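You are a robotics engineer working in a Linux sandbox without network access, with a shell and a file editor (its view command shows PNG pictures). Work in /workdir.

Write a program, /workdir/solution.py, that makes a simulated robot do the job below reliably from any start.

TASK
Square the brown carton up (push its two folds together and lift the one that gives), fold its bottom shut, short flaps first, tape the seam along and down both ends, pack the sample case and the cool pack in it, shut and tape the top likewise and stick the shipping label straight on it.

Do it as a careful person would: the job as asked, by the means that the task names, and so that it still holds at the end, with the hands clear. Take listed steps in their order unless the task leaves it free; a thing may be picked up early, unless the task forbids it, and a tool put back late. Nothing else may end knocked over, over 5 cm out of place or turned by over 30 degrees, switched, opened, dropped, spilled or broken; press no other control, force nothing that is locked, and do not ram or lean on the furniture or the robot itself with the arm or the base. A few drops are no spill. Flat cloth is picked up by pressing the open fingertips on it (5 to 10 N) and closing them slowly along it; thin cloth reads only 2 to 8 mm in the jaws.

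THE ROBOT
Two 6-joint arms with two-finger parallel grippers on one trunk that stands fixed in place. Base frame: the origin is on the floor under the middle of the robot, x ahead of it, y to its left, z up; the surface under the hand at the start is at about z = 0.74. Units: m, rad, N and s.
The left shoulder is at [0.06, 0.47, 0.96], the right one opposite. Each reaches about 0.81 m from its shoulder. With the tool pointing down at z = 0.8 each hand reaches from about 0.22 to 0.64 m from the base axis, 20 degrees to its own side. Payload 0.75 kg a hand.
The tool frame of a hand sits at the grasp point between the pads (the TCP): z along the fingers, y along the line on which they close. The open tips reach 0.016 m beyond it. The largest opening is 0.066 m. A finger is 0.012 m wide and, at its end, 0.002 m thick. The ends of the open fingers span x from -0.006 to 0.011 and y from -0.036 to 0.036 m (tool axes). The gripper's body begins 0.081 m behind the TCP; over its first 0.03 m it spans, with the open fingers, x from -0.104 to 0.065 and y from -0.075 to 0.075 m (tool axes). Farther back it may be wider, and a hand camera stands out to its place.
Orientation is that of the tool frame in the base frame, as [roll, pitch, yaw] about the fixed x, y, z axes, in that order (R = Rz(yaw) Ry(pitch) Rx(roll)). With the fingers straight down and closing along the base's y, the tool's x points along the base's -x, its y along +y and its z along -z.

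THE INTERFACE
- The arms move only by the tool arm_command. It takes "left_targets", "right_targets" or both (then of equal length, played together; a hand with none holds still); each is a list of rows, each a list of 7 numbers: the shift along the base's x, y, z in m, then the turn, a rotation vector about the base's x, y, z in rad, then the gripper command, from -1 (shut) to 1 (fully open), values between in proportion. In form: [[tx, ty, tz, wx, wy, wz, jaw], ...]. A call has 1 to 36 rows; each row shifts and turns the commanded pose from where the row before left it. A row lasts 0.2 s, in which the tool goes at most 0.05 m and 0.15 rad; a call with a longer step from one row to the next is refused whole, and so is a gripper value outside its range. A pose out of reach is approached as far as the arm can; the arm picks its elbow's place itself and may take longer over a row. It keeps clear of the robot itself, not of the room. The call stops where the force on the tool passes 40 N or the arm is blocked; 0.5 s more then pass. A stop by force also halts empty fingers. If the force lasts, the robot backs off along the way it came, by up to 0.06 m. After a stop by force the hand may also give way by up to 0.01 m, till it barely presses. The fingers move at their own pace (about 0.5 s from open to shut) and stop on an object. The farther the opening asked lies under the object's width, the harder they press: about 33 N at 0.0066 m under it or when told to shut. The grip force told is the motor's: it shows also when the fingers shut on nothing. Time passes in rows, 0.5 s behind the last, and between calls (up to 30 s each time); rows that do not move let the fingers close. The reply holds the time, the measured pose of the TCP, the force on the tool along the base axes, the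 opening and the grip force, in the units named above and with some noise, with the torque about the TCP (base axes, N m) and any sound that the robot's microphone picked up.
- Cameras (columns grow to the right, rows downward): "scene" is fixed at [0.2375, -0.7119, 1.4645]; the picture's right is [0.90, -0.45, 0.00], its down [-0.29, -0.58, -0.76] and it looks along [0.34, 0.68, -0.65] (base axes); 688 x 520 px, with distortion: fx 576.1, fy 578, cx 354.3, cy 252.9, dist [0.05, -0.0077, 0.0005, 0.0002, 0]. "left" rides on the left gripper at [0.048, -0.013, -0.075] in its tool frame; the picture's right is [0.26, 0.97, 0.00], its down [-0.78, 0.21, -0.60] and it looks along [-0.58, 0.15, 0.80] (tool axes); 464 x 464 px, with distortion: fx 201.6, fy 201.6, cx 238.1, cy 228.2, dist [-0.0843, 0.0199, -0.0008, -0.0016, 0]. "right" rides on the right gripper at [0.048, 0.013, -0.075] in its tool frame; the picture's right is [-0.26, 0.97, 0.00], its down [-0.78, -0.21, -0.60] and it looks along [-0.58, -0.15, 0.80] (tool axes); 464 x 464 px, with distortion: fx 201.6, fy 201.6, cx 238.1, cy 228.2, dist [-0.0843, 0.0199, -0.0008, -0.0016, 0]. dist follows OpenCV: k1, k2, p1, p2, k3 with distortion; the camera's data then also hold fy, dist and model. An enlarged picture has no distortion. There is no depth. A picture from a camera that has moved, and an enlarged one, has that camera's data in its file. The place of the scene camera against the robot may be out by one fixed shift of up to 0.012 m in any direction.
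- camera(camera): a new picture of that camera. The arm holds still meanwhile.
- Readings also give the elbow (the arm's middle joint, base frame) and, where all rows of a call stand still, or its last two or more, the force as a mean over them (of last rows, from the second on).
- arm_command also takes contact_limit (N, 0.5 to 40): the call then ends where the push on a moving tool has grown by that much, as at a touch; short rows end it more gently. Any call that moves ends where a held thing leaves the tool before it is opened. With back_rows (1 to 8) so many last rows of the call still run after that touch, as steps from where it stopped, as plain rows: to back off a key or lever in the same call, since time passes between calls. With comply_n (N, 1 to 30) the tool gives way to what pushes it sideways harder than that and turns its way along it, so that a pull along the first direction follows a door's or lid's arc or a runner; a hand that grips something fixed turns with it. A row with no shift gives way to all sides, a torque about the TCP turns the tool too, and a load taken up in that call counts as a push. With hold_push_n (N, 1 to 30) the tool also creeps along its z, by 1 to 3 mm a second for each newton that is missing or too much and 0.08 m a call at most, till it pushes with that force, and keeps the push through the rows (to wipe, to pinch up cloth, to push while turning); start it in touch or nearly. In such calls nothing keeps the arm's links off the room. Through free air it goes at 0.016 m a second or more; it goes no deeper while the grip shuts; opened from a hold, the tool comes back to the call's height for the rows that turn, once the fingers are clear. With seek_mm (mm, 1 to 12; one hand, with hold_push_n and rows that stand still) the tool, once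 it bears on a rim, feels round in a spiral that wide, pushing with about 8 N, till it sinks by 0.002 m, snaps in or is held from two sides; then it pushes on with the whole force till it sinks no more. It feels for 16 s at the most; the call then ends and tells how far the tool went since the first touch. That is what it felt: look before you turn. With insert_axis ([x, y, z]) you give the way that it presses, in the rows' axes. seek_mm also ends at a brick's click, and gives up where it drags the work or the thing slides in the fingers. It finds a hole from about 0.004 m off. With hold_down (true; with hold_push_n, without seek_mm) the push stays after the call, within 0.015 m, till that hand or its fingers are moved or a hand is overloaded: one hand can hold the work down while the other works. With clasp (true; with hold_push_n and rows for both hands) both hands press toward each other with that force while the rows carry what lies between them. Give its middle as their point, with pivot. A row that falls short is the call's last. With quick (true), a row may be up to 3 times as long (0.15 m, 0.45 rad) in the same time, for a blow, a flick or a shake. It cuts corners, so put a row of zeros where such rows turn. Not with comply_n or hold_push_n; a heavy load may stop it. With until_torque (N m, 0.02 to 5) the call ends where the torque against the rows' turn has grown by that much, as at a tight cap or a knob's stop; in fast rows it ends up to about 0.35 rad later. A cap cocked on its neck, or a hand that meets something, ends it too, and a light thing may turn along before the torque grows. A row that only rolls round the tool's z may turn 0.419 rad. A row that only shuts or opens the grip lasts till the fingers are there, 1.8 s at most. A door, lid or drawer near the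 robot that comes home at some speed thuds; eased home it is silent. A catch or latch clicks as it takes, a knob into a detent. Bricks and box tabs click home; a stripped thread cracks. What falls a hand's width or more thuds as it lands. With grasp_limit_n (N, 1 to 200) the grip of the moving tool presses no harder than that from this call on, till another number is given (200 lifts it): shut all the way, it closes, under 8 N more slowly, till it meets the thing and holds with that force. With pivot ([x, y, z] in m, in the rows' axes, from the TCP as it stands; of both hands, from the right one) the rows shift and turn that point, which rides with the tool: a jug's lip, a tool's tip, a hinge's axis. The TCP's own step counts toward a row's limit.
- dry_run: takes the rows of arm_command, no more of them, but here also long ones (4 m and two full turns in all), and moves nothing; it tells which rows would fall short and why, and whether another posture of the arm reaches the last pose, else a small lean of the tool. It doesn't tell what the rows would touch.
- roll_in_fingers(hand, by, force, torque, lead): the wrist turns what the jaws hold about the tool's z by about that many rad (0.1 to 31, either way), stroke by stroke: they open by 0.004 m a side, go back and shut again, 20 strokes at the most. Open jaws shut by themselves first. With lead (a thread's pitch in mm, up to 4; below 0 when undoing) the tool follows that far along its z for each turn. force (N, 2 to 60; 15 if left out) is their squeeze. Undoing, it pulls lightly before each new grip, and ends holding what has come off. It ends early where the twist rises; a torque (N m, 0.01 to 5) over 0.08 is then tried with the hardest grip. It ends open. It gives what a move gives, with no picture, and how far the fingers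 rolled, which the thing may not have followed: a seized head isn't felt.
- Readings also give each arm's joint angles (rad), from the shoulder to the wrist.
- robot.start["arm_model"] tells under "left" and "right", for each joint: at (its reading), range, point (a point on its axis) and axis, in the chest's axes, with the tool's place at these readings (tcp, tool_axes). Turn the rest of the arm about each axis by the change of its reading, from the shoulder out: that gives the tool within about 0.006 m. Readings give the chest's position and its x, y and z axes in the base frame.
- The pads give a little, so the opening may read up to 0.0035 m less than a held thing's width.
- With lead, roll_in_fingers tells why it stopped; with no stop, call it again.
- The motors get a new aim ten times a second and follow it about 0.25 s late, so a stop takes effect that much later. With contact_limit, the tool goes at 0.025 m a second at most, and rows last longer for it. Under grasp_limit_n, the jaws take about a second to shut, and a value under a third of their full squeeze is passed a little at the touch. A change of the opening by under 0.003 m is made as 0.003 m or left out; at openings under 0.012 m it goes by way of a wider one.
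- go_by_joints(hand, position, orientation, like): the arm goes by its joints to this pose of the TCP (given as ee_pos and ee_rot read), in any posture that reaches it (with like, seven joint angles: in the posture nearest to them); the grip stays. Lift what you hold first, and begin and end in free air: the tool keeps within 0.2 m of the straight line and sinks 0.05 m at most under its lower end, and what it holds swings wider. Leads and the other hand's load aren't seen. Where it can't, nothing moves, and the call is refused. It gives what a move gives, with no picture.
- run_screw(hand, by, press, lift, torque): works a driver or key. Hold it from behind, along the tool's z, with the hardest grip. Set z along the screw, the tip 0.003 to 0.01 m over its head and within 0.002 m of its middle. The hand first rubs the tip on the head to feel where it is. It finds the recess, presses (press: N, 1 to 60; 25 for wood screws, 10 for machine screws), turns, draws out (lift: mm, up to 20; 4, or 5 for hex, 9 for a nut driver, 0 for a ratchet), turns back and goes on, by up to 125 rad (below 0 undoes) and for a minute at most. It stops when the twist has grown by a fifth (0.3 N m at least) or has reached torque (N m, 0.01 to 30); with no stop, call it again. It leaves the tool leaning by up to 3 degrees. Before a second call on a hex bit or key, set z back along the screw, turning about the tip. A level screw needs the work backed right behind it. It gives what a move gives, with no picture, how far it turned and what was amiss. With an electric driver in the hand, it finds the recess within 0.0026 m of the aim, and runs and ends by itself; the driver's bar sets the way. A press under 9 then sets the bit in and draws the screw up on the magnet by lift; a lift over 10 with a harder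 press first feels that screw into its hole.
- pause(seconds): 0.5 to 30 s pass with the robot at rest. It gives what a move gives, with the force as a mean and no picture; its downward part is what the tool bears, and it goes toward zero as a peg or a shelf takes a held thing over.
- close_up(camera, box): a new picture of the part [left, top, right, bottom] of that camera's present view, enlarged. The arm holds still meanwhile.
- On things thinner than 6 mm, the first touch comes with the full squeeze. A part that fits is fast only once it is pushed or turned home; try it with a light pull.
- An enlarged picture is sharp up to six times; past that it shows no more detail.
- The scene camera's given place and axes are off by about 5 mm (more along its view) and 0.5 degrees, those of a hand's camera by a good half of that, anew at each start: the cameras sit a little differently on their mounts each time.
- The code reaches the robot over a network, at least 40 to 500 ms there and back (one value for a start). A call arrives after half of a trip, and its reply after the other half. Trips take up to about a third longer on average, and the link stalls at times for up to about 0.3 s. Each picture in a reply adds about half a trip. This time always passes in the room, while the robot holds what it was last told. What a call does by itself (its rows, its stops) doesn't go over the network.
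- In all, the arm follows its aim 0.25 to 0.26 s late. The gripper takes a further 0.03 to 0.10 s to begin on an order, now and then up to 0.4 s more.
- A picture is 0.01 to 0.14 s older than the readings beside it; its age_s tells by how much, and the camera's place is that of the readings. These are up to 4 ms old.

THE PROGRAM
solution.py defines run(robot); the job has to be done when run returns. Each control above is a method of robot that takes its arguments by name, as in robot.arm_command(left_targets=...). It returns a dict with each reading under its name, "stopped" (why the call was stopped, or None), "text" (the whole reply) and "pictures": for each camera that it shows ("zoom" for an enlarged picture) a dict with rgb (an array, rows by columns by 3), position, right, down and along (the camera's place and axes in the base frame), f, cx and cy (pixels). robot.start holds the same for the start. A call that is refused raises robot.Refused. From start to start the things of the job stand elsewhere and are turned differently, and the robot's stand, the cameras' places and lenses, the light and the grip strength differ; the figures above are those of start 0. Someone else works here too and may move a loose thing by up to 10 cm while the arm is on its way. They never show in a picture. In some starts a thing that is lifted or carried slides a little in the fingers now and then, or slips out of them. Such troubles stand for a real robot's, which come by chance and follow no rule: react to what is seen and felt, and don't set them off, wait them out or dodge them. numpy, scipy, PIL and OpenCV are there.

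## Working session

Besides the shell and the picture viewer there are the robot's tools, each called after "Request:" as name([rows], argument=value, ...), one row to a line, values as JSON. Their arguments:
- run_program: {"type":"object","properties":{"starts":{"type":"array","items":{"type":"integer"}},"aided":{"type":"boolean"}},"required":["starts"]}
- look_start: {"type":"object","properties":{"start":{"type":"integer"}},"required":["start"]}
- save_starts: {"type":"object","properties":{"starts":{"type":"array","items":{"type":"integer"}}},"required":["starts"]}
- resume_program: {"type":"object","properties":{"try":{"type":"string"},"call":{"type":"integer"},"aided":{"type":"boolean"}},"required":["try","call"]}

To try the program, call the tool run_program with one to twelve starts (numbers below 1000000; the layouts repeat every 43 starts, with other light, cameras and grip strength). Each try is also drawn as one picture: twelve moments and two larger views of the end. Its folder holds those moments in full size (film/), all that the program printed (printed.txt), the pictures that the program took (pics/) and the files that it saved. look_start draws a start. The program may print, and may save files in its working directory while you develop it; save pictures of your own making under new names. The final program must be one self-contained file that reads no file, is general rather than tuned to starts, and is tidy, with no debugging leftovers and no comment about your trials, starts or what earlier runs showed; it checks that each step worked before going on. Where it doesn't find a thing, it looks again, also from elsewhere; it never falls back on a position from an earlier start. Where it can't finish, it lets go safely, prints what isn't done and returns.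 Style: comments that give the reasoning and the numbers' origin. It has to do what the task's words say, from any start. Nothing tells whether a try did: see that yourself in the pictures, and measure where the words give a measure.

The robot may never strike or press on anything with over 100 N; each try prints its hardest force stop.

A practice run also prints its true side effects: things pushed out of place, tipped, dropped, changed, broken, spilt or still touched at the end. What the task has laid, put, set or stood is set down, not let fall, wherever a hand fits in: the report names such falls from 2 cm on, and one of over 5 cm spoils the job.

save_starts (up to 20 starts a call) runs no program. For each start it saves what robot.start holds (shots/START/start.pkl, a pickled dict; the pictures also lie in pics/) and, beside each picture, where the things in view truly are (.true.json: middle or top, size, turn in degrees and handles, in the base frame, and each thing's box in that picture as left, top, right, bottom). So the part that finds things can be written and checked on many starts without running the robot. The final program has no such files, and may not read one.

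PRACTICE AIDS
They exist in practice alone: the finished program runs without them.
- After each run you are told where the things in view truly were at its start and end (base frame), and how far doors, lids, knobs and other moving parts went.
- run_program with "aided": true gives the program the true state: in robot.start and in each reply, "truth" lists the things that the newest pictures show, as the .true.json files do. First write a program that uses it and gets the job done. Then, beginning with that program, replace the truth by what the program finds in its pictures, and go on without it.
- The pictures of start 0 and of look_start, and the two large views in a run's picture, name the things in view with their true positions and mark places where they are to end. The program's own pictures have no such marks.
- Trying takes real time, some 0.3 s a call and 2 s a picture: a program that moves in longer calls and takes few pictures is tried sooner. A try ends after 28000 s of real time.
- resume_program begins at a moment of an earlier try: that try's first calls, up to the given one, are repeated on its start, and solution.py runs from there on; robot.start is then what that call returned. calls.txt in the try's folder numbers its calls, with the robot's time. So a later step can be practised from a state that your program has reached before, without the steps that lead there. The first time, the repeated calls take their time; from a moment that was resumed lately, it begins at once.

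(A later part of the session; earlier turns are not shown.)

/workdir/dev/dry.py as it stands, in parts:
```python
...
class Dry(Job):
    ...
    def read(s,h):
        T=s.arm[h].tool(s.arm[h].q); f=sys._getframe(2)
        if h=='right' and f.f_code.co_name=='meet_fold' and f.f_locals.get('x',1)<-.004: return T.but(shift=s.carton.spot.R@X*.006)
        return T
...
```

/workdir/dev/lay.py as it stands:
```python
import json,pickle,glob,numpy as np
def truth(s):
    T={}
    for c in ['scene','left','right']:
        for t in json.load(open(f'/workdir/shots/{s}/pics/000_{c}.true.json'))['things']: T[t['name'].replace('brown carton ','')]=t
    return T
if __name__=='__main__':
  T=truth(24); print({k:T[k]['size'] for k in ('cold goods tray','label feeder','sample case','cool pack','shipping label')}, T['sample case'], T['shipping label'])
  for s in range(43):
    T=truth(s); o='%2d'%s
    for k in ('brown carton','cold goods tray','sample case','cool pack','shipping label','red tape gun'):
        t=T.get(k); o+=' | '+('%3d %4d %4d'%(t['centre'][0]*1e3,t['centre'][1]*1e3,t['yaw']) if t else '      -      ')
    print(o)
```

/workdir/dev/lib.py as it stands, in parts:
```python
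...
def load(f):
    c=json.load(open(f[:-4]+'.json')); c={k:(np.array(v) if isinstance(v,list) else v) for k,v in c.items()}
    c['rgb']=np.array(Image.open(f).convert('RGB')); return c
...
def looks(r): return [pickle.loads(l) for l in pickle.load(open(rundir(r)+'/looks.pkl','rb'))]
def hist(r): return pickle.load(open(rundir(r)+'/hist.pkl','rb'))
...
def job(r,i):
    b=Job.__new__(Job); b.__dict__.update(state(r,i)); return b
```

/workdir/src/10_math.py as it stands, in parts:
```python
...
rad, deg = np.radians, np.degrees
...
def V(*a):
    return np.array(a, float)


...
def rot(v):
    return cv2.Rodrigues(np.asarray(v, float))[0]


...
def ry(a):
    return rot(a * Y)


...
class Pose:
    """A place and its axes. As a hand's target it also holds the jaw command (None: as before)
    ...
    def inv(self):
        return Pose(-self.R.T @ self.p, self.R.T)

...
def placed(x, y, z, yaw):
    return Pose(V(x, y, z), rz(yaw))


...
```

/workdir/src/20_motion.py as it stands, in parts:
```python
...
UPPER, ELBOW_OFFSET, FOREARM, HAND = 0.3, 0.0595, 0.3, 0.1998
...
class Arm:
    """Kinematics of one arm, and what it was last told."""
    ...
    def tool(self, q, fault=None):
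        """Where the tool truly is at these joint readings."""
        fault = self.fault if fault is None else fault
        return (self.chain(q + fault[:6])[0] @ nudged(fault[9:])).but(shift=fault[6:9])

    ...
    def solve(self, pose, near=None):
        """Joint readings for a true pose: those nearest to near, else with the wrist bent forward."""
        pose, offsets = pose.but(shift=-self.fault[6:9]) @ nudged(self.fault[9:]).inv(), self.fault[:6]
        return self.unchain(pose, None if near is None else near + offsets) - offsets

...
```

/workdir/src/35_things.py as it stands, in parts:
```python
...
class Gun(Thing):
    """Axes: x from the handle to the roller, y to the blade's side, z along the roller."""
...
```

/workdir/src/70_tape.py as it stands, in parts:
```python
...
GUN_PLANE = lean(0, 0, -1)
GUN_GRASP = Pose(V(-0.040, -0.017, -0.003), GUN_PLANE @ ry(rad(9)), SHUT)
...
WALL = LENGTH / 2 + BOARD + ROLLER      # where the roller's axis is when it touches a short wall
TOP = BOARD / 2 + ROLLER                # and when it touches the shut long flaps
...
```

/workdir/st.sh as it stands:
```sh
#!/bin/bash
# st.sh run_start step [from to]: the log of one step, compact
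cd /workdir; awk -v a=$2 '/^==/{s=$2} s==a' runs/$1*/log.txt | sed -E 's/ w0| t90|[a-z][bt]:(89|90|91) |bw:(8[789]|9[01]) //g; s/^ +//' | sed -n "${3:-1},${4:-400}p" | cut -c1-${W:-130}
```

```bash
cd /workdir && cat runs/087_start1096/log.txt | sed -E 's/ w0| t90|[a-z][bt]:(89|90|91) |bw:(8[789]|9[01]) //g; s/^ +//' | grep -v '|l\|saw' | cut -c1-110 | awk 'NR<=140'
```

```text
== 5 tape the bottom (call 200, t 348, real 0)
approach {'r': (-30, 25)}
[205] mv |r[342 -590 818] e[1 0 2] F[2 0 0] w50 C[389 -208 864] y-3 bb:53 fb:53 lb:93 lt:1 rb:93 
[206] mv |r[341 -591 815] e[0 -1 -1] F[1 -1 2] w50 C[389 -208 864] y-3 bb:53 fb:53 lb:93 lt:1 rb:93 
[209] mv |r[341 -591 804] e[1 -1 -2] F[1 1 2] w50 C[389 -208 864] y-3 bb:53 fb:53 lb:93 lt:1 rb:93 
[210] mv |r[341 -591 795] e[0 -1 -1] F[2 0 1] w50 C[389 -208 864] y-3 bb:53 fb:53 lb:93 lt:1 rb:93 
[211] mv |r[340 -591 785] e[0 -1 -1] F[2 -1 3] w50 C[389 -208 864] y-3 bb:53 fb:53 lb:93 lt:1 rb:93 
[212] mv |r[340 -591 774] e[-1 -1 -2] F[2 0 2] w50 C[389 -208 864] y-3 bb:53 fb:53 lb:93 lt:1 rb:93 
[213] mv |r[340 -591 765] e[-1 -1 -1] F[0 0 2] w50 C[389 -208 864] y-3 bb:53 fb:53 lb:93 lt:1 rb:93 
[214] mv |r[339 -591 765] e[-2 -1 -1] F[0 0 2] w50 C[389 -208 864] y-3 bb:53 fb:53 lb:93 lt:1 rb:93 
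[215] mv |r[340 -589 766] e[0 1 0] F[-4 1 0] w50 C[389 -208 864] y-3 bb:53 fb:53 lb:93 lt:1 rb:93 
[216] mv |r[341 -590 766] e[0 0 0] F[-5 2 0] w22 C[389 -208 864] y-3 bb:53 fb:53 lb:93 lt:1 rb:93 
[217] mv est[150 -516 -156] s45 true[156 -509 -160] s45 T-0.09 w22 
[218] mv est[146 -516 -120] s44 true[153 -509 -124] s44 T0.23 w22 
[219] held 0.86/96 d[-5 0 0] [0 2 0] est[150 -512 -125] s44 true[153 -509 -124] s44 T0.23 w22
approach {'l': (0, 5)}
[229] mv est[144 -2 -58] s0 true[144 2 -54] s0 T0.06 w22 
[230] mv est[145 -1 -60] s-0 true[145 4 -57] s0 T0.07 w22 
[231] mv est[141 1 -62] s-0 true[142 5 -59] s0 T0.10 w22 
[232] held 0.94/101 d[0 0 0] [0 0 0] est[140 2 -62] s-0 true[142 5 -58] s0 T0.10 w22
[233] mv est[134 0 -55] s0 true[135 8 -55] s1 T0.16 w22 
[234] mv est[134 -1 -56] s-0 true[135 8 -57] s1 T0.05 w22 
[235] mv est[131 0 -57] s-0 true[135 7 -57] s1 T0.09 w22 
[236] mv est[129 0 -56] s-0 true[131 7 -57] s1 T0.10 w22 
[237] mv est[126 0 -58] s-0 true[129 9 -57] s1 T0.05 w22 
[238] mv est[123 0 -57] s0 true[126 7 -57] s1 T0.08 w22 
[239] mv est[122 -1 -56] s0 true[124 7 -57] s1 T0.09 w22 
[240] mv est[119 -1 -56] s0 true[123 6 -58] s1 T0.06 w22 
[241] mv est[119 -2 -56] s1 true[123 8 -56] s2 T-0.13 w22 
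[242] mv est[118 -2 -57] s1 true[121 7 -56] s2 T-0.20 w22 
[242] FOUND idle0.05 est[118 -2 -57] s1 true[121 7 -56] s2 T-0.20 w22
[243] mv est[119 0 -59] s-1 true[121 6 -59] s0 T-0.15 w22 
[244] mv est[113 -1 -58] s-2 true[122 9 -60] s0 T-0.41 w22 
[245] mv est[107 -1 -52] s-4 true[122 10 -55] s1 T-0.46 w22 
[246] mv est[95 0 -49] s-7 true[123 10 -56] s1 T-0.49 w23 
[247] mv est[88 0 -46] s-10 true[123 11 -55] s1 T-0.58 w24 
[248] mv est[81 1 -43] s-12 true[121 12 -56] s0 T-0.62 w25 
[249] mv est[75 0 -39] s-15 true[120 10 -57] s-1 T-0.64 w25 
[250] mv est[67 -2 -38] s-17 true[123 10 -61] s0 T-0.69 w26 
[251] mv est[61 -2 -36] s-20 true[122 10 -62] s-1 T-0.83 w27 
[252] mv est[55 -3 -32] s-22 true[123 8 -62] s0 T-0.90 w28 
[253] mv est[54 -2 -15] s-22 true[122 8 -46] s-0 T-0.85 w28 rip
[254] mv est[53 -2 -10] s-23 true[122 9 -43] s-1 T-0.97 w28 
[255] mv est[52 -2 2] s-23 true[122 8 -31] s0 T-1.03 w28 rip
[256] mv est[51 0 17] s-23 true[121 10 -17] s-1 T-1.02 w28 rip
[256] WALL 5.1 tw26 sh[-2 2 3] rips3 b[0 0 -4] est[51 0 17] s-23 true[121 10 -17] s-1 T-1.02 w28
[257] mv est[121 0 18] s0 true[125 17 7] s1 T0.07 w22 
[258] held 0.94/118 d[-14 0 0] [0 4 -1] est[123 16 4] s1 true[125 17 7] s1 T0.07 w22
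[259] mv est[92 2 19] s0 true[92 4 23] s0 T0.10 w22 
[260] mv est[91 0 18] s-0 true[92 2 22] s0 T0.09 w22 
[261] mv est[94 -4 8] s3 true[94 -2 13] s2 T0.16 w22 rip
[262] mv est[94 -4 8] s3 true[93 -2 13] s2 T0.19 w22 
[263] mv est[94 -4 8] s3 true[93 0 13] s3 T0.14 w22 
[264] mv est[66 -7 8] s4 true[65 -5 13] s3 T0.05 w22 rip
[265] mv est[36 -6 9] s4 true[37 -3 13] s4 T0.07 w22 rip
[266] mv est[7 -7 8] s4 true[6 -4 13] s3 T0.10 w22 rip
[267] mv est[-27 -6 9] s4 true[-27 -3 13] s4 T0.04 w22 rip
[274] mv est[-65 -4 8] s3 true[-66 -3 12] s3 T0.07 w22 rip
[275] mv est[-91 -3 9] s4 true[-92 -2 13] s3 T0.07 w22 rip
[276] mv est[-102 -1 15] s3 true[-101 -2 20] s3 T0.15 w22 
[277] mv est[-135 -3 4] s54 true[-138 -5 5] s53 T0.33 w22 
[278] held 0.96/101 d[-1 0 1] [0 0 1] est[-136 -3 1] s53 true[-141 -5 3] s52 T0.33 w22
[279] mv est[-137 -2 -23] s54 true[-141 -3 -19] s53 T0.29 w22 
[280] mv est[-136 -2 -22] s55 true[-139 -3 -18] s55 T0.39 w22 
[281] mv est[-134 2 -16] s55 true[-138 2 -13] s55 T0.32 w22 
[282] mv est[-132 2 -13] s56 true[-136 2 -11] s55 T0.32 w22 
[283] mv est[-128 2 -13] s56 true[-133 1 -9] s56 T0.32 w22 
[284] mv est[-125 2 -13] s56 true[-130 1 -9] s55 T0.32 w22 
[285] mv est[-123 2 -13] s56 true[-127 2 -10] s56 T0.34 w22 
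[286] mv est[-120 2 -14] s56 true[-124 2 -10] s56 T0.32 w22 
[287] mv est[-117 3 -13] s56 true[-121 4 -10] s56 T0.37 w22 
[288] mv est[-117 3 -14] s55 true[-121 2 -12] s55 T0.40 w22 
[289] mv est[-114 4 -14] s55 true[-121 3 -15] s53 T0.42 w22 
[290] mv est[-111 3 -16] s55 true[-121 3 -19] s52 T0.42 w22 
[291] mv est[-109 4 -15] s55 true[-120 2 -21] s52 T0.46 w22 
Could not tape the bottom: the roller does not meet the carton.
RETRY 291 [0.06 0.06 0.25 0.25]
[293] heard: snap
[303] held 1.00/106 d[-2 0 1] [0 2 4] est[138 -511 -66] s41 true[138 -510 -64] s41 T0.26 w23
[304] mv est[142 -517 -138] s44 true[142 -515 -136] s45 T0.28 w23 
[305] mv est[144 -518 -138] s45 true[145 -515 -135] s45 T0.34 w23 
[306] mv est[147 -516 -137] s45 true[148 -514 -134] s45 T0.29 w23 
[307] mv est[150 -519 -152] s46 true[151 -516 -150] s46 T0.30 w23 
[308] mv est[158 -480 -143] s90 true[158 -464 -147] s89 T-0.02 w22 
[309] held 0.98/120 d[0 0 0] [0 2 -4] est[159 -464 -148] s88 true[158 -464 -147] s89 T-0.02 w22
[310] mv est[156 -480 -146] s89 true[155 -479 -145] s90 T-0.07 w22 
[311] mv |r[321 -587 770] e[2 2 2] F[4 -2 -2] w55 C[388 -207 864] y-3 bt:1 lb:93 lt:1 rb:93 
[312] mv |r[323 -588 871] e[4 1 3] F[2 0 -2] w55 C[388 -207 864] y-3 bt:1 lb:93 lt:1 rb:93 
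approach {'r': (-30, 25)}
[318] mv |r[337 -586 816] e[1 2 0] F[1 0 3] w50 C[388 -207 864] y-3 bt:1 lb:93 lt:1 rb:93 
[319] mv |r[335 -588 814] e[0 0 -2] F[1 0 3] w50 C[388 -207 864] y-3 bt:1 lb:93 lt:1 rb:93 
[320] mv |r[332 -587 815] e[-3 1 -1] F[-2 1 -2] w50 C[388 -207 864] y-3 bt:1 lb:93 lt:1 rb:93 
[323] mv |r[334 -588 808] e[-2 -1 2] F[0 1 3] w50 C[388 -207 864] y-3 bt:1 lb:93 lt:1 rb:93 
[324] mv |r[335 -589 799] e[0 -2 2] F[1 -1 1] w50 C[388 -207 864] y-3 bt:1 lb:93 lt:1 rb:93 
[325] mv |r[336 -589 788] e[0 -2 2] F[2 -1 2] w50 C[388 -207 864] y-3 bt:1 lb:93 lt:1 rb:93 
[326] mv |r[336 -589 778] e[0 -2 2] F[2 -1 2] w50 C[388 -207 864] y-3 bt:1 lb:93 lt:1 rb:93 
[327] mv |r[335 -589 768] e[-2 -1 2] F[2 0 2] w50 C[388 -207 864] y-3 bt:1 lb:93 lt:1 rb:93 
[328] mv |r[334 -589 768] e[-2 -1 2] F[1 0 1] w50 C[388 -207 864] y-3 bt:1 lb:93 lt:1 rb:93 
[329] mv |r[336 -587 766] e[0 0 0] F[1 -1 1] w50 C[388 -207 864] y-3 bt:1 lb:93 lt:1 rb:93 
[330] mv |r[336 -586 765] e[-1 1 -1] F[-1 0 3] w22 C[388 -207 864] y-3 bt:1 lb:93 lt:1 rb:93 
[331] mv est[143 -507 -156] s46 true[153 -499 -159] s46 T-0.02 w22 
[332] mv est[141 -507 -118] s45 true[150 -498 -123] s45 T0.24 w22 
[333] held 0.87/99 d[-5 0 -1] [0 3 0] est[146 -499 -124] s45 true[148 -499 -123] s45 T0.24 w22
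approach {'l': (0, 6)}
[343] mv est[143 -5 -61] s-0 true[145 -1 -56] s0 T0.05 w22 
[344] mv est[145 0 -59] s0 true[148 4 -55] s1 T0.08 w22 
[345] mv est[142 0 -61] s-0 true[145 3 -56] s0 T0.11 w22 
[346] held 0.95/104 d[0 0 0] [0 0 0] est[141 1 -62] s-0 true[146 3 -57] s1 T0.11 w22
[347] mv est[133 -1 -55] s0 true[136 0 -50] s0 T0.11 w22 
[348] mv est[137 -1 -52] s1 true[141 1 -46] s1 T0.12 w22 
[349] mv est[135 2 -60] s-0 true[139 5 -56] s0 T0.07 w22 
[350] mv est[131 1 -60] s-1 true[134 3 -55] s-1 T0.10 w22 
[351] mv est[128 1 -59] s-1 true[131 2 -55] s-0 T0.05 w22 
[352] mv est[125 2 -60] s-1 true[128 3 -55] s-0 T0.06 w22 
[353] mv est[122 1 -59] s-1 true[125 5 -55] s-1 T0.05 w22 
[354] mv est[120 0 -60] s-1 true[125 2 -56] s0 T0.06 w22 
[355] mv est[118 0 -59] s-0 true[120 3 -54] s-1 T0.06 w22 
[356] mv est[118 0 -60] s0 true[122 2 -56] s1 T-0.02 w22 
[357] mv est[117 -1 -60] s0 true[122 1 -55] s1 T-0.13 w22 
[357] FOUND idle0.07 est[117 -1 -60] s0 true[122 1 -55] s1 T-0.13 w22
[358] mv est[117 0 -61] s-1 true[121 1 -57] s-0 T-0.18 w22 
[359] mv est[112 1 -57] s-2 true[120 4 -53] s-0 T-0.41 w22 
[360] mv est[102 0 -55] s-5 true[120 4 -54] s0 T-0.42 w23 
[361] mv est[93 0 -51] s-7 true[122 5 -54] s1 T-0.56 w23 
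[362] mv est[83 -1 -48] s-11 true[123 5 -55] s1 T-0.52 w24 
[363] mv est[77 -2 -44] s-13 true[121 6 -54] s0 T-0.61 w25 
[364] mv est[73 -3 -38] s-15 true[121 6 -51] s-0 T-0.69 w25 
[365] mv est[68 -3 -35] s-17 true[122 8 -52] s-1 T-0.83 w26 
[366] mv est[60 -3 -33] s-20 true[121 10 -53] s-1 T-0.88 w27 
[367] mv est[56 -2 -18] s-20 true[122 15 -41] s0 T-0.76 w27 rip
[368] mv est[56 -2 -18] s-21 true[123 14 -41] s0 T-0.90 w27 
[369] mv est[54 -1 0] s-21 true[121 17 -25] s-1 T-0.86 w28 
[370] mv est[53 -1 16] s-21 true[121 16 -9] s0 T-0.87 w28 
[370] WALL 5.0 tw22 sh[-1 0 7] rips1 b[-2 0 -4] est[53 -1 16] s-21 true[121 16 -9] s0 T-0.87 w28
[371] mv est[118 2 14] s-1 true[125 22 10] s1 T0.05 w22 
[372] held 0.88/99 d[-10 0 0] [-1 6 -1] est[120 23 4] s1 true[125 22 10] s1 T0.05 w22
[373] mv est[90 3 18] s-0 true[92 4 24] s0 T0.10 w22 
[374] mv est[91 -1 17] s-0 true[94 -1 23] s0 T0.10 w22 
[375] mv est[91 -2 16] s-0 true[94 -1 23] s0 T0.05 w22 
[376] mv est[94 -4 6] s3 true[97 -4 12] s3 T0.20 w22 rip
```

```bash
cd /workdir && cat runs/087_start1096/log.txt | sed -E 's/ w0| t90|[a-z][bt]:(89|90|91) |bw:(8[789]|9[01]) //g; s/^ +//' | grep -v '|l\|saw' | cut -c1-110 | awk 'NR>148' | head -70; python3 - <<'E'
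import pickle
H=pickle.load(open('/workdir/runs/087_start1096/hist.pkl','rb'))
print(H[60][3]['text'])
E
```

```text
[391] mv est[-103 -1 15] s3 true[-103 -4 21] s2 T0.11 w22 
[392] mv est[-136 -1 5] s54 true[-141 -6 5] s53 T0.31 w22 
[393] held 0.90/83 d[0 0 0] [0 0 1] est[-138 -3 3] s53 true[-140 -8 5] s53 T0.31 w22
[394] mv est[-137 -3 -23] s54 true[-139 -8 -19] s54 T0.28 w22 
[395] mv est[-139 2 -21] s55 true[-142 -4 -18] s55 T0.31 w22 
[396] mv est[-135 -2 -20] s55 true[-137 -7 -18] s55 T0.30 w22 
[397] mv est[-131 -1 -17] s56 true[-133 -6 -14] s56 T0.29 w22 
[398] mv est[-129 0 -18] s55 true[-130 -4 -15] s56 T0.31 w22 
[399] mv est[-126 0 -17] s55 true[-128 -6 -16] s55 T0.32 w22 
[400] mv est[-124 -1 -17] s55 true[-125 -5 -14] s55 T0.27 w22 
[401] mv est[-121 -1 -18] s55 true[-122 -6 -15] s56 T0.30 w22 
[402] mv est[-119 0 -18] s55 true[-122 -4 -16] s55 T0.32 w22 
[403] mv est[-118 0 -18] s55 true[-121 -4 -17] s54 T0.36 w22 
[404] mv est[-115 1 -19] s55 true[-121 -4 -21] s53 T0.42 w22 
[405] mv est[-112 1 -20] s55 true[-121 -4 -25] s52 T0.42 w22 
[406] mv est[-110 1 -20] s54 true[-120 -4 -27] s51 T0.46 w23 
[406] FOUND idle0.30 est[-110 1 -20] s54 true[-120 -4 -27] s51 T0.46 w23
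[407] mv est[-107 -1 -18] s55 true[-120 -6 -27] s50 T0.47 w23 
[408] mv est[-101 -4 -12] s57 true[-120 -5 -28] s50 T0.48 w24 
[409] mv est[-98 -5 -6] s59 true[-120 -7 -26] s50 T0.54 w24 
[410] mv est[-97 -4 -6] s61 true[-121 -5 -30] s52 T0.63 w24 
[411] mv est[-93 -5 4] s64 true[-120 -4 -26] s52 T0.62 w25 
[412] mv est[-89 -5 10] s66 true[-120 -4 -27] s52 T0.76 w26 
[413] mv est[-85 -4 17] s69 true[-120 -3 -28] s52 T0.81 w26 rip
[414] mv est[-81 -5 22] s71 true[-119 -3 -29] s52 T0.94 w28 
[415] mv est[-76 -3 31] s73 true[-121 -1 -30] s51 T1.03 w29 
[416] mv est[-76 -1 18] s73 true[-120 2 -43] s51 T0.93 w29 rip
[417] mv est[-76 -2 18] s74 true[-121 2 -45] s52 T1.14 w29 
[418] mv est[-76 -3 -2] s73 true[-121 0 -64] s51 T1.22 w29 
[419] mv est[-76 -2 -16] s73 true[-121 0 -77] s51 T1.18 w29 
[419] WALL 5.2 tw-22 sh[-3 0 -3] rips2 b[9 0 -7] est[-76 -2 -16] s73 true[-121 0 -77] s51 T1.18 w29
[420] mv est[-70 5 -18] s62 true[-126 5 -70] s40 T0.82 w29 
[421] mv est[-67 8 -21] s57 true[-133 8 -67] s34 T0.86 w29 
[422] mv est[-69 10 -26] s50 true[-140 5 -64] s27 T1.01 w29 
[423] mv est[-59 11 -28] s46 true[-143 4 -62] s24 T0.80 w29 
[424] mv est[-63 15 -32] s40 true[-149 3 -59] s18 T1.00 w29 
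[425] mv est[-137 0 -52] s31 true[-196 -8 -66] s17 T0.11 w26 
[426] heard: snap
[426] mv est[-133 0 82] s32 true[-174 -1 71] s23 T0.23 w24 
== 6 lay the tape gun aside (call 428, t 679, real 393)
[430] held 0.99/111 d[-10 -1 2] [2 5 8] est[132 -500 -86] s39 true[119 -501 -82] s39 T0.31 w24
[431] mv est[148 -504 -136] s49 true[134 -504 -134] s49 T0.34 w24 
[432] mv est[150 -511 -135] s49 true[136 -514 -132] s50 T0.34 w24 
[433] mv est[149 -512 -156] s49 true[135 -515 -153] s49 T0.27 w24 
[434] mv est[151 -476 -142] s90 true[136 -449 -146] s89 T0.02 w22 
[435] held 0.94/113 d[1 0 -1] [-1 2 -8] est[149 -447 -150] s88 true[135 -451 -147] s89 T0.02 w22
[436] mv est[151 -475 -143] s90 true[137 -474 -144] s90 T-0.12 w22 
[437] mv |r[311 -590 767] e[0 -3 1] F[3 -2 -1] w55 C[407 -208 864] y0 bt:1 lb:92 lt:1 rb:93 
[438] mv |r[312 -590 868] e[1 -3 2] F[0 0 -3] w55 C[407 -208 864] y0 bt:1 lb:92 lt:1 rb:93 
== 7 tip the carton on its end (call 441, t 698, real 410)
t: 437.9
left_ee_pos: [0.3151, -0.1215, 0.9301]
left_ee_rot: [-3.093, -0.829, -0.569]
left_contact_force: [0.3, 4.5, 18.4]
left_wrist_torque: [-0.13, -0.23, -0.06]
left_grip_width: 0.0658
left_gripper_force: 0.0
left_joint angles: [1.333, 0.737, 0.0, 1.094, -0.805, 0.857, -1.953]
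left_elbow: [0.118, 0.2312, 1.1419]
right_ee_pos: [0.5115, -0.1349, 1.123]
right_ee_rot: [1.278, -1.462, -2.894]
right_contact_force: [7.0, 3.3, 8.8]
right_wrist_torque: [0.16, 0.16, -0.06]
right_grip_width: 0.0218
right_gripper_force: 20.1
right_joint angles: [0.297, 0.424, 0.0, 1.459, 1.71, 1.258, 1.127]
right_elbow: [0.2298, -0.4179, 1.2091]
right joints allow a turn about the tool's z of: [1.92, -4.014]
chest position: [-0.0003, 0.0003, 0.9601]
chest axes: [[1.0, 0.0, 0.0003], [0.0, 1.0, -0.0001], [-0.0003, 0.0001, 1.0]]
heard: rip
```

```bash
cd /workdir && for r in 085_start1077 085_start1079 085_start1085 085_start1088 085_start1089 085_start1104 085_start1109; do echo "# $r"; grep -hE 'FOUND|WALL|snap' runs/$r/log.txt | sed -E 's/^ +//; s/ w2[0-9]//; s/heard: //' | cut -c1-120 | awk '/FOUND/{f=$0; next} /WALL/{print f " -> " $3,$4,$8,$9,$10,$11, $(NF-4),$(NF-3),$(NF-2),$(NF-1), $1; next} {print}' | sed -E 's/FOUND //'; done | cut -c1-170
```

```text
# 085_start1077
[207] idle0.11 est[122 0 -56] s1 true[122 0 -54] s1 T-0.15 -> 5.1 tw12 rips3 b[4 0 -4] true[120 7 -10] s-2 [217]
[249] idle0.30 est[-113 4 -18] s54 true[-121 4 -19] s53 T0.57 -> 5.7 tw-15 rips3 b[4 0 -4] true[-120 -4 -65] s56 [259]
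[261] snap
[627] idle0.08 est[123 -4 -56] s1 true[122 -6 -52] s1 T-0.19 -> 5.1 tw14 rips4 b[4 0 -4] true[121 2 -7] s-2 [637]
[689] snap
[739] idle0.09 est[123 0 -56] s1 true[123 -4 -53] s1 T-0.14 -> 5.0 tw12 rips4 b[4 0 -4] true[122 2 -7] s-1 [748]
[800] snap
# 085_start1079
[242] idle0.07 est[121 -1 -60] s1 true[122 1 -58] s1 T-0.17 -> 5.0 tw12 rips3 b[2 0 -4] true[121 10 -10] s-1 [252]
[282] idle0.28 est[-115 3 -18] s55 true[-121 0 -16] s55 T0.47 -> 5.0 tw-10 rips3 b[4 0 -5] true[-120 -7 -62] s56 [291]
[293] snap
[659] idle0.11 est[121 -2 -58] s1 true[122 0 -55] s2 T-0.20 -> 5.0 tw12 rips4 b[3 0 -4] true[122 6 -9] s-1 [669]
[704] idle0.33 est[-113 1 -21] s54 true[-121 2 -20] s53 T0.53 -> 5.1 tw-14 rips4 b[5 0 -4] true[-120 -11 -61] s56 [714]
[716] snap
# 085_start1085
[213] idle0.11 est[122 -5 -56] s1 true[123 -4 -54] s1 T-0.12 -> 5.0 tw9 rips3 b[3 0 -4] true[122 2 -10] s-1 [222]
[253] idle0.33 est[-114 3 -20] s53 true[-121 1 -22] s52 T0.51 -> 5.2 tw-14 rips3 b[4 0 -3] true[-120 -9 -63] s56 [263]
[265] snap
[600] idle0.09 est[121 -2 -59] s1 true[122 8 -63] s1 T-0.10 -> 5.0 tw10 rips4 b[1 0 -4] true[120 15 -13] s-0 [610]
[644] idle0.35 est[-117 3 -20] s54 true[-121 -1 -20] s53 T0.58 -> 4.9 tw-14 rips4 b[1 0 -3] true[-121 -4 -62] s56 [654]
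[656] snap
# 085_start1088
[237] idle0.10 est[123 -2 -53] s2 true[121 0 -51] s1 T-0.11 -> 4.9 tw18 rips3 b[4 0 -4] true[122 11 -13] s-1 [249]
[282] idle0.34 est[-115 3 -14] s55 true[-121 2 -15] s53 T0.52 -> 5.4 tw-20 rips3 b[4 0 -2] true[-120 4 -65] s54 [294]
[295] snap
[671] idle0.11 est[121 -1 -56] s1 true[122 2 -53] s2 T-0.14 -> 4.9 tw18 rips5 b[2 0 -4] true[121 9 -5] s-0 [683]
[715] idle0.33 est[-114 -1 -25] s54 true[-120 -1 -24] s53 T0.54 -> 5.0 tw-21 rips5 b[4 0 -7] true[-121 -1 -66] s55 [727]
[729] snap
# 085_start1089
[208] idle0.07 est[123 -2 -57] s1 true[121 -1 -54] s1 T-0.13 -> 5.0 tw15 rips3 b[4 0 -4] true[123 3 -9] s-1 [218]
[251] idle0.37 est[-113 3 -21] s54 true[-121 2 -23] s53 T0.62 -> 5.5 tw-18 rips3 b[4 0 -7] true[-121 0 -68] s56 [262]
[269] snap
[655] idle0.08 est[122 -3 -61] s0 true[123 1 -57] s1 T-0.12 -> 5.2 tw14 rips4 b[3 0 -4] true[123 4 -8] s-1 [665]
[699] idle0.33 est[-113 2 -20] s55 true[-121 1 -21] s54 T0.47 -> 5.5 tw-15 rips4 b[6 0 -5] true[-120 -10 -65] s55 [709]
[710] snap
# 085_start1104
[267] idle0.11 est[121 -2 -57] s1 true[121 -3 -52] s1 T-0.11 -> 5.0 tw21 rips3 b[2 0 -4] true[122 0 -8] s-0 [279]
[302] snap
[394] idle0.14 est[123 -1 -56] s2 true[122 3 -53] s2 T-0.13 -> 4.9 tw18 rips3 b[5 0 -4] true[123 6 -10] s0 [405]
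[409] snap
# 085_start1109
[281] idle0.08 est[118 -2 -53] s1 true[121 -2 -50] s1 T-0.12 -> 4.9 tw10 rips2 b[-1 0 -4] true[122 1 -11] s-1 [290]
[324] idle0.28 est[-114 3 -21] s54 true[-121 5 -17] s54 T0.46 -> 5.1 tw-16 rips3 b[5 0 -8] true[-120 0 -63] s56 [335]
[337] snap
[676] idle0.13 est[121 -4 -59] s1 true[120 -4 -54] s1 T-0.13 -> 5.0 tw9 rips4 b[2 0 -4] true[122 3 -7] s-1 [684]
[716] idle0.27 est[-112 4 -21] s55 true[-120 4 -17] s54 T0.46 -> 5.3 tw-15 rips5 b[7 0 -8] true[-123 -7 -61] s56 [726]
[728] snap
```

```bash
cd /workdir && ./st.sh 085_start1077 13 | grep -v '|l\|saw' | awk '/held/{n++} n>=3' | head -52 | cut -c1-100
```

```text
[639] held 0.93/116 d[-4 1 -1] [1 2 -1] est[128 7 14] s1 true[127 7 18] s1 T0.08 w22
[640] mv est[99 0 19] s0 true[100 0 22] s1 T0.08 w22 
[641] mv est[100 -4 10] s3 true[97 -3 14] s3 T0.29 w22 rip
[642] mv est[100 -4 10] s4 true[97 -3 13] s3 T0.18 w22 
[643] mv est[100 -3 10] s4 true[97 -3 13] s4 T0.13 w22 
[644] mv est[73 -6 10] s4 true[71 -5 13] s4 T0.04 w22 rip
[645] mv est[41 -6 9] s4 true[40 -6 13] s4 T0.06 w22 rip
[646] mv est[11 -6 9] s4 true[10 -3 13] s4 T0.05 w22 rip
[647] mv est[-22 -4 9] s4 true[-25 -3 14] s4 T0.02 w22 rip
[653] mv est[-59 -5 10] s4 true[-62 -5 14] s4 T0.08 w22 rip
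[654] mv est[-87 -6 10] s4 true[-91 -4 13] s3 T0.17 w22 rip
[655] mv est[-96 -2 18] s3 true[-100 -2 23] s3 T0.09 w22 
[656] mv est[-129 -2 9] s54 true[-138 2 9] s53 T0.33 w22 
[657] held 0.92/80 d[0 0 0] [0 0 0] est[-130 -2 8] s54 true[-137 -1 9] s53 T0.33 w22
[658] mv est[-132 -4 -18] s54 true[-138 -1 -17] s54 T0.33 w22 
[659] mv est[-132 0 -19] s55 true[-139 2 -18] s55 T0.31 w22 
[660] mv est[-131 3 -16] s55 true[-137 5 -15] s55 T0.36 w22 
[661] mv est[-127 4 -14] s55 true[-134 5 -14] s55 T0.29 w22 
[662] mv est[-125 4 -14] s56 true[-131 7 -14] s56 T0.32 w22 
[663] mv est[-120 3 -13] s56 true[-126 5 -12] s56 T0.26 w22 
[664] mv est[-117 3 -14] s56 true[-123 5 -12] s56 T0.27 w22 
[665] mv est[-114 3 -15] s56 true[-121 5 -15] s56 T0.32 w22 
[666] mv est[-114 4 -16] s55 true[-122 6 -17] s55 T0.44 w22 
[667] mv est[-113 4 -17] s55 true[-120 7 -17] s55 T0.44 w22 
[668] mv est[-113 4 -21] s54 true[-120 6 -22] s54 T0.52 w22 
[668] FOUND idle0.36 est[-113 4 -21] s54 true[-120 6 -22] s54 T0.52 w22
[669] mv est[-112 -1 -21] s55 true[-122 0 -23] s53 T0.57 w22 
[670] mv est[-108 -2 -11] s56 true[-120 -5 -16] s54 T0.76 w22 
[671] mv est[-105 -3 -8] s58 true[-121 -7 -19] s54 T0.79 w22 
[672] mv est[-96 -5 0] s62 true[-122 -28 -17] s55 T0.63 w23 
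[673] mv est[-97 -5 1] s63 true[-122 -29 -16] s56 T0.95 w23 
[674] mv est[-96 -1 13] s66 true[-122 -26 -9] s57 T0.98 w23 
[675] mv est[-93 -1 19] s68 true[-122 -24 -8] s58 T1.09 w24 
[676] mv est[-90 2 2] s67 true[-120 -21 -27] s57 T1.13 w24 
[677] mv est[-88 2 -15] s67 true[-122 -22 -46] s56 T1.16 w24 
[678] mv est[-88 1 -30] s67 true[-121 -20 -62] s56 T1.20 w24 
Could not tape the top: no tape is heard coming off the roll.
RETRY 678 [0.01 0.01 0.09 0.25]
[689] heard: snap
[690] held 0.96/116 d[-5 -1 2] [1 6 7] est[251 -341 -9] s40 true[245 -339 -6] s40 T0.24 w23
[691] mv est[273 -343 -62] s49 true[266 -341 -60] s49 T0.28 w23 
[692] mv est[273 -341 -64] s49 true[265 -340 -61] s50 T0.29 w23 
[693] mv est[274 -345 -62] s50 true[266 -344 -59] s50 T0.26 w23 
[694] mv est[274 -344 -78] s50 true[267 -344 -76] s50 T0.29 w23 
[695] mv est[270 -311 -65] s91 true[260 -287 -78] s87 T-0.01 w22 
[696] mv |r[439 -467 767] e[1 1 6] F[0 1 0] w55 C[396 -224 792] y176 
[697] mv |r[438 -468 865] e[0 0 4] F[-1 -1 -3] w55 C[396 -224 792] y176 
approach {'r': (-30, 25)}
[703] mv |r[452 -465 812] e[0 -1 1] F[1 -1 1] w50 C[396 -224 792] y176 
[706] mv |r[452 -465 801] e[0 0 0] F[2 0 2] w50 C[396 -224 792] y176 
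[707] mv |r[452 -464 791] e[-1 0 0] F[2 0 2] w50 C[396 -224 792] y176 
[708] mv |r[452 -464 781] e[-1 0 0] F[0 -1 2] w50 C[396 -224 792] y176 
```

```bash
cd /workdir && cat dev/lib.py | head -40; cat > dev/n1.py <<'E'
exec(open('/workdir/dev/lib.py').read())
a=Arm('right')
def pose(x,z,slope,twist,pre,yaw,cx=.385,cy=-.135,rimz=.845,extra=0):
    seam=placed(*(placed(cx,cy,rimz,rad(yaw))@V(x,0,z)),rad(yaw))
    gun=seam.R@ry(-rad(slope))@np.column_stack([-Z,X,-Y])
    G=Pose(GUN_GRASP.p,GUN_PLANE@ry(rad(pre)))
    R=gun@G.R
    return Pose(seam.p-R@(G.inv()@Gun.roller),rot(seam.R@Y*rad(twist))@R)
for rimz in (.845,.92):
  for pre in (0,5,9,14,20):
    for yaw in (-4,0):
        o='rim %.2f pre %2d yaw %2d '%(rimz,pre,yaw)
        for nm,args in (('far',(WALL,-.05,0,0)),('farT',(WALL,0,0,22)),('top',(-.1,TOP,3,0)),('near',(-WALL,-.013,55,0)),('nearT',(-WALL,-.055,55,-20))):
            p=pose(*args,pre,yaw,rimz=rimz); q=a.solve(p); d=p.p-HAND*p.R[:,2]-a.shoulder
            o+='| %s q3 %.2f q4 %.2f '%(nm,q[3],q[4])+('r%.3f '%np.hypot(*d[:2]) if 'far' in nm else '')
        print(o)
E
python3 dev/n1.py
```

```text
import pickle,sys,glob,json,time
from PIL import Image
for f in sorted(glob.glob('/workdir/src/[1-8]*.py')): exec(open(f).read())
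np.set_printoptions(precision=2, suppress=True, linewidth=200)
sys.path.insert(0,'/workdir/dev')
from lay import truth
def states(run):
    S=pickle.load(open(f'/workdir/runs/{run}/states.pkl','rb')); return {k:pickle.loads(v) for k,v in S.items()}
def P_(v): return Pose(*v[1:])
def raw(rep,h): return Pose(rep[h+'_ee_pos'], Rotation.from_euler('xyz', rep[h+'_ee_rot']).as_matrix())
def load(f):
    c=json.load(open(f[:-4]+'.json')); c={k:(np.array(v) if isinstance(v,list) else v) for k,v in c.items()}
    c['rgb']=np.array(Image.open(f).convert('RGB')); return c
def shot(s): return pickle.load(open(f'/workdir/shots/{s}/start.pkl','rb'))
ST=shot(0)
TOLD={h:raw(ST,h).inv()@given_pose(ST['pictures'][h]) for h in HANDS}
def optics_of(st):
    arms={h:Arm(h) for h in HANDS}
    for h,a in arms.items(): a.q=np.delete(st[h+'_joint angles'],2); a.goal=raw(st,h).but(jaw=1)
    O=Optics(arms,{h:raw(st,h).inv()@given_pose(st['pictures'][h]) for h in HANDS})
    for n,p in st['pictures'].items(): View(O,n,p)
    return O
def run_views(run,O=None):
    """all pictures of a run: (call number, View, reply before)"""
    S=states(run); H=pickle.load(open(f'/workdir/runs/{run}/hist.pkl','rb')); n0=max(S)-len(H)
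    if O is None: O=optics_of({**S[0]['reply'],'pictures':{n:load(f'/workdir/runs/{run}/pics/000_{n}.png') for n in ('scene','left','right')}})
    F=[f for f in sorted(glob.glob(f'/workdir/runs/{run}/pics/*.png')) if '/000_' not in f]; out=[]
    for i,(name,k,r) in enumerate(H):
        if name in('camera','close_up'):
            f=F.pop(0); st=S[n0+i]
            for h in HANDS: O.eye[h].arm.q=np.delete(st['reply'][h+'_joint angles'],2)
            w=View(O,k['camera'],load(f)); w.n=n0+i+1; w.T=S[n0+i+1]['T']; w.file=f; w.reply=st['reply']; out.append(w)
    return O,out
def overlay(view,solids,k=1,crop=False,reach=3):
    im=cv2.resize((view.rgb*175).clip(0,255).astype(np.uint8),None,fx=k,fy=k)
    col,w,uv,out=view.outline(solids)
    for c in set(col):
        m=col==c; off,j=view.edges(c,uv[m],out[m],reach)
        for p,o,jj in zip(uv[m],off,j):
            cv2.circle(im,tuple((((p+.5)*k-.5)*8).astype(int).tolist()),9,(0,255,0) if abs(o)<2.5 else (255,0,255) if jj else (80,80,255),-1,cv2.LINE_AA,3)
rim 0.84 pre  0 yaw -4 | far q3 1.77 q4 1.30 r0.483 | farT q3 1.74 q4 1.28 r0.483 | top q3 2.04 q4 1.16 | near q3 2.83 q4 1.32 | nearT q3 2.84 q4 1.54 
rim 0.84 pre  0 yaw  0 | far q3 1.73 q4 1.34 r0.499 | farT q3 1.70 q4 1.32 r0.499 | top q3 1.95 q4 1.22 | near q3 2.63 q4 1.35 | nearT q3 2.65 q4 1.58 
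rim 0.84 pre  5 yaw -4 | far q3 1.85 q4 1.36 r0.483 | farT q3 1.85 q4 1.30 r0.477 | top q3 2.12 q4 1.26 | near q3 2.68 q4 1.42 | nearT q3 2.66 q4 1.57 
rim 0.84 pre  5 yaw  0 | far q3 1.81 q4 1.39 r0.499 | farT q3 1.80 q4 1.34 r0.493 | top q3 2.02 q4 1.32 | near q3 2.50 q4 1.46 | nearT q3 2.48 q4 1.59 
rim 0.84 pre  9 yaw -4 | far q3 1.91 q4 1.41 r0.483 | farT q3 1.93 q4 1.32 r0.472 | top q3 2.17 q4 1.35 | near q3 2.58 q4 1.50 | nearT q3 2.53 q4 1.58 
rim 0.84 pre  9 yaw  0 | far q3 1.87 q4 1.44 r0.500 | farT q3 1.89 q4 1.36 r0.488 | top q3 2.07 q4 1.40 | near q3 2.40 q4 1.53 | nearT q3 2.35 q4 1.60 
rim 0.84 pre 14 yaw -4 | far q3 1.98 q4 1.48 r0.485 | farT q3 2.04 q4 1.36 r0.468 | top q3 2.22 q4 1.46 | near q3 2.45 q4 1.58 | nearT q3 2.38 q4 1.60 
rim 0.84 pre 14 yaw  0 | far q3 1.94 q4 1.50 r0.501 | farT q3 1.99 q4 1.39 r0.483 | top q3 2.13 q4 1.50 | near q3 2.28 q4 1.61 | nearT q3 2.21 q4 1.61 
rim 0.84 pre 20 yaw -4 | far q3 2.07 q4 1.56 r0.487 | farT q3 2.15 q4 1.42 r0.463 | top q3 2.28 q4 1.59 | near q3 2.31 q4 1.67 | nearT q3 2.21 q4 1.62 
rim 0.84 pre 20 yaw  0 | far q3 2.03 q4 1.57 r0.502 | farT q3 2.11 q4 1.44 r0.478 | top q3 2.18 q4 1.63 | near q3 2.16 q4 1.69 | nearT q3 2.06 q4 1.63 
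rim 0.92 pre  0 yaw -4 | far q3 1.72 q4 1.27 r0.483 | farT q3 1.68 q4 1.25 r0.483 | top q3 1.91 q4 1.04 | near q3 2.75 q4 0.89 | nearT q3 2.80 q4 1.12 
rim 0.92 pre  0 yaw  0 | far q3 1.68 q4 1.31 r0.499 | farT q3 1.65 q4 1.30 r0.499 | top q3 1.84 q4 1.13 | near q3 2.52 q4 0.95 | nearT q3 2.60 q4 1.17 
rim 0.92 pre  5 yaw -4 | far q3 1.81 q4 1.32 r0.483 | farT q3 1.79 q4 1.25 r0.477 | top q3 2.02 q4 1.12 | near q3 2.61 q4 1.04 | nearT q3 2.62 q4 1.20 
rim 0.92 pre  5 yaw  0 | far q3 1.77 q4 1.36 r0.499 | farT q3 1.76 q4 1.30 r0.493 | top q3 1.94 q4 1.21 | near q3 2.41 q4 1.10 | nearT q3 2.43 q4 1.25 
rim 0.92 pre  9 yaw -4 | far q3 1.88 q4 1.36 r0.483 | farT q3 1.88 q4 1.26 r0.472 | top q3 2.09 q4 1.20 | near q3 2.52 q4 1.15 | nearT q3 2.49 q4 1.26 
rim 0.92 pre  9 yaw  0 | far q3 1.84 q4 1.39 r0.500 | farT q3 1.84 q4 1.30 r0.488 | top q3 2.01 q4 1.27 | near q3 2.33 q4 1.22 | nearT q3 2.32 q4 1.31 
rim 0.92 pre 14 yaw -4 | far q3 1.97 q4 1.42 r0.485 | farT q3 1.99 q4 1.28 r0.468 | top q3 2.17 q4 1.29 | near q3 2.41 q4 1.28 | nearT q3 2.35 q4 1.33 
rim 0.92 pre 14 yaw  0 | far q3 1.93 q4 1.45 r0.501 | farT q3 1.95 q4 1.32 r0.483 | top q3 2.09 q4 1.36 | near q3 2.25 q4 1.35 | nearT q3 2.19 q4 1.39 
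rim 0.92 pre 20 yaw -4 | far q3 2.06 q4 1.49 r0.487 | farT q3 2.12 q4 1.32 r0.463 | top q3 2.26 q4 1.41 | near q3 2.31 q4 1.42 | nearT q3 2.20 q4 1.41 
rim 0.92 pre 20 yaw  0 | far q3 2.03 q4 1.51 r0.502 | farT q3 2.08 q4 1.35 r0.478 | top q3 2.18 q4 1.47 | near q3 2.16 q4 1.49 | nearT q3 2.05 q4 1.47 
```

```bash
cd /workdir && sed -n 41,200p dev/lib.py | grep -n "^def\|^class"; cat > dev/n2.py <<'E'
exec(open('/workdir/dev/lib.py').read())
run,step,a,b=sys.argv[1],*map(int,sys.argv[2:5])
J=job(run,step); H={h[0]:h for h in hist(run)}
L=[l for l in looks(run) if l['n']<=a and l['thing'].name=='carton' and l['ok']][-1]
rim=L['thing'].rim; arm=J.arm['right']; arm.fault=L['optics'].eye['right'].arm.fault
print('rim',rim.p,deg(rim.yaw), 'true yaw',L['T']['brown carton']['yaw'], L['T']['back wall'].get('now'))
for n in range(a,b+1):
    r=H[n][3]
    if 'right_joint angles' not in r: continue
    q=np.delete(r['right_joint angles'],2); T=rim.inv()@arm.tool(q)
    G=T@GUN_GRASP.inv()
    print(n,'tcp',(T.p*1e3).round(),'u',G.R[:,0].round(3),'w',G.R[:,2].round(3),'q',q.round(2),'F',r['right_contact_force'],'T',r['right_wrist_torque'])
E
python3 dev/n2.py 085_start1077 13 664 675
```

```text
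4:def sheet(ims,cols=4,w=400,labels=None):
13:def classes(view):
17:def calibrated(s,pin=True):
24:def crop(w,p,half,im=None):
28:def register():
33:def rundir(r): return glob.glob('/workdir/runs/'+r+'*')[0]
34:def looks(r): return [pickle.loads(l) for l in pickle.load(open(rundir(r)+'/looks.pkl','rb'))]
35:def hist(r): return pickle.load(open(rundir(r)+'/hist.pkl','rb'))
36:def state(r,i): return pickle.loads(pickle.load(open(rundir(r)+'/states.pkl','rb'))[i])
37:def pic_file(r,n):
42:def look_views(r,l):
48:def job(r,i):
rim [ 0.4  -0.15  0.84] -3.761230374377468 true yaw 176.0 92.7
664 tcp [-264.   12.  125.] u [ 0.82 -0.09 -0.56] w [-0.1  -0.99  0.03] q [ 1.17  0.14  2.78  2.71  1.43 -0.87] F [-1.3, -3.2, -2.3] T [0.2, 0.28, 0.01]
665 tcp [-261.   12.  124.] u [ 0.82 -0.09 -0.56] w [-0.1  -0.99  0.03] q [ 1.15  0.15  2.78  2.69  1.43 -0.87] F [-1.5, -3.7, -0.2] T [0.11, 0.32, -0.02]
666 tcp [-260.   12.  125.] u [ 0.82 -0.09 -0.56] w [-0.09 -1.    0.03] q [ 1.14  0.15  2.77  2.67  1.43 -0.86] F [-2.3, -2.4, -0.2] T [0.01, 0.44, -0.06]
667 tcp [-258.   12.  124.] u [ 0.82 -0.09 -0.57] w [-0.09 -1.    0.03] q [ 1.12  0.15  2.77  2.66  1.43 -0.84] F [-4.2, -2.5, -1.8] T [0.05, 0.45, -0.06]
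668 tcp [-256.   12.  122.] u [ 0.81 -0.09 -0.58] w [-0.08 -1.    0.04] q [ 1.11  0.16  2.76  2.63  1.43 -0.83] F [-3.6, -2.0, -4.6] T [0.23, 0.53, -0.05]
669 tcp [-256.   11.  121.] u [ 0.81 -0.11 -0.57] w [-0.11 -0.99  0.04] q [ 1.14  0.16  2.78  2.7   1.43 -0.85] F [0.8, 2.5, -8.0] T [-0.06, 0.57, 0.06]
670 tcp [-255.   10.  128.] u [ 0.83 -0.11 -0.55] w [-0.12 -0.99  0.02] q [ 1.14  0.13  2.78  2.7   1.42 -0.87] F [-0.1, 3.1, -10.1] T [0.26, 0.76, 0.04]
671 tcp [-257.   10.  125.] u [ 0.84 -0.12 -0.52] w [-0.12 -0.99  0.02] q [ 1.15  0.14  2.78  2.72  1.43 -0.92] F [-1.6, 1.8, -0.4] T [-0.08, 0.79, 0.02]
672 tcp [-257.    9.  124.] u [ 0.87 -0.12 -0.47] w [-0.13 -0.99  0.01] q [ 1.15  0.15  2.79  2.72  1.44 -0.98] F [-0.9, 1.0, -0.4] T [0.06, 0.63, 0.03]
673 tcp [-259.   10.  121.] u [ 0.88 -0.13 -0.45] w [-0.13 -0.99  0.02] q [ 1.16  0.15  2.79  2.73  1.43 -1.  ] F [-1.2, 2.3, -5.5] T [-0.05, 0.96, -0.1]
674 tcp [-264.   10.  126.] u [ 0.91 -0.11 -0.41] w [-0.11 -0.99  0.01] q [ 1.17  0.13  2.79  2.71  1.41 -1.04] F [-3.2, 3.0, -10.3] T [0.23, 0.99, -0.18]
675 tcp [-265.   10.  125.] u [ 0.92 -0.1  -0.38] w [-0.11 -0.99  0.01] q [ 1.16  0.13  2.79  2.7   1.41 -1.07] F [-8.0, -2.9, -0.8] T [-0.02, 1.1, -0.29]
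```

```bash
cd /workdir && ./st.sh 085_start1077 13 | grep -v '|l\|saw' | awk '/^\[7[5-9][0-9]\]/' | tail -32 | cut -c1-100; python3 dev/pp.py 085_start1077 3 460 657r 679s 691s >/dev/null 2>&1; ls runs/085_start1077/pics | awk -F_ '{print}' | tail -5; sed -n '/^def pic_file/,/^def look_views/p' dev/lib.py; cat dev/pp.py
```

```text
[753] mv est[99 -3 10] s3 true[96 -2 13] s3 T0.23 w22 rip
[754] mv est[99 -3 10] s3 true[96 -2 13] s3 T0.25 w22 
[755] mv est[100 -3 11] s4 true[96 -4 14] s4 T0.11 w22 
[756] mv est[75 -5 11] s5 true[69 -4 14] s4 T0.05 w22 rip
[757] mv est[44 -5 11] s5 true[41 -6 13] s4 T0.04 w22 rip
[758] mv est[13 -4 11] s5 true[8 -5 14] s4 T0.08 w22 rip
[759] mv est[-21 -4 11] s5 true[-27 -5 14] s4 T0.05 w22 rip
[766] mv est[-57 -5 10] s4 true[-61 -5 14] s4 T0.07 w22 rip
[767] mv est[-82 -5 11] s5 true[-85 -4 13] s4 T0.06 w22 rip
[768] mv est[-96 -2 18] s3 true[-100 -2 22] s3 T0.07 w22 
[769] mv est[-129 -3 10] s54 true[-136 0 8] s54 T0.32 w22 
[770] held 0.93/81 d[0 0 0] [0 0 1] est[-130 -2 9] s54 true[-135 -2 9] s54 T0.32 w22
[771] mv est[-132 -3 -18] s54 true[-138 -3 -18] s54 T0.28 w22 
[772] mv est[-131 -1 -17] s55 true[-139 1 -18] s55 T0.31 w22 
[773] mv est[-130 1 -13] s55 true[-135 0 -13] s56 T0.27 w22 
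[774] mv est[-127 2 -11] s56 true[-133 2 -11] s56 T0.27 w22 
[775] mv est[-123 4 -9] s56 true[-129 5 -9] s56 T0.28 w22 
[776] mv est[-120 4 -10] s56 true[-127 5 -11] s56 T0.30 w22 
[777] mv est[-118 3 -11] s56 true[-124 4 -11] s56 T0.25 w22 
[778] mv est[-115 2 -11] s56 true[-121 4 -11] s56 T0.28 w22 
[779] mv est[-114 3 -15] s55 true[-121 4 -15] s55 T0.29 w22 
[780] mv est[-113 4 -16] s55 true[-121 6 -18] s54 T0.42 w22 
[780] FOUND idle0.27 est[-113 4 -16] s55 true[-121 6 -18] s54 T0.42 w22
[781] mv est[-113 -2 -19] s55 true[-120 -2 -21] s54 T0.61 w22 
[782] mv est[-109 -3 -9] s56 true[-121 -5 -13] s55 T0.74 w22 
[783] mv est[-104 -3 -6] s58 true[-121 -11 -16] s55 T0.75 w22 
[784] mv est[-99 -4 2] s61 true[-123 -31 -12] s56 T0.61 w22 
[785] mv est[-98 -3 5] s63 true[-123 -33 -11] s57 T0.81 w22 
[786] mv est[-97 -1 13] s66 true[-121 -31 -5] s59 T1.00 w23 
[787] mv est[-96 0 -3] s65 true[-123 -29 -23] s58 T1.01 w23 
[788] mv est[-94 0 -20] s65 true[-122 -30 -41] s57 T1.02 w23 
[789] mv est[-93 0 -36] s65 true[-121 -30 -59] s57 T1.02 w23 
918_scene.png
919_left.json
919_left.png
920_right.json
920_right.png
def pic_file(r,n):
    """file of the picture taken by call n"""
    F=[f for f in sorted(glob.glob(rundir(r)+'/pics/*.png'),key=lambda f:int(f.split('/')[-1].split('_')[0])) if '/000_' not in f]
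    N=[m for m,name,k,_ in hist(r) if name in('camera','close_up')]
    return F[len(F)-len(N)+N.index(n)]
def look_views(r,l):
"""pp.py RUN cols width n n n : sheet of the pictures taken by these calls (or the next one after)"""
exec(open('/workdir/dev/lib.py').read())
r=sys.argv[1]; N=[(m,k['camera']) for m,name,k,_ in hist(r) if name in('camera','close_up')]; ns=[]
for a in sys.argv[4:]:
    ns.append(next(m for m,c in N if m>=int(a.rstrip('slr')) and (a[-1].isdigit() or c[0]==a[-1])))
sheet([np.array(Image.open(pic_file(r,n)).convert('RGB')) for n in ns],int(sys.argv[2]),int(sys.argv[3]),ns)
```

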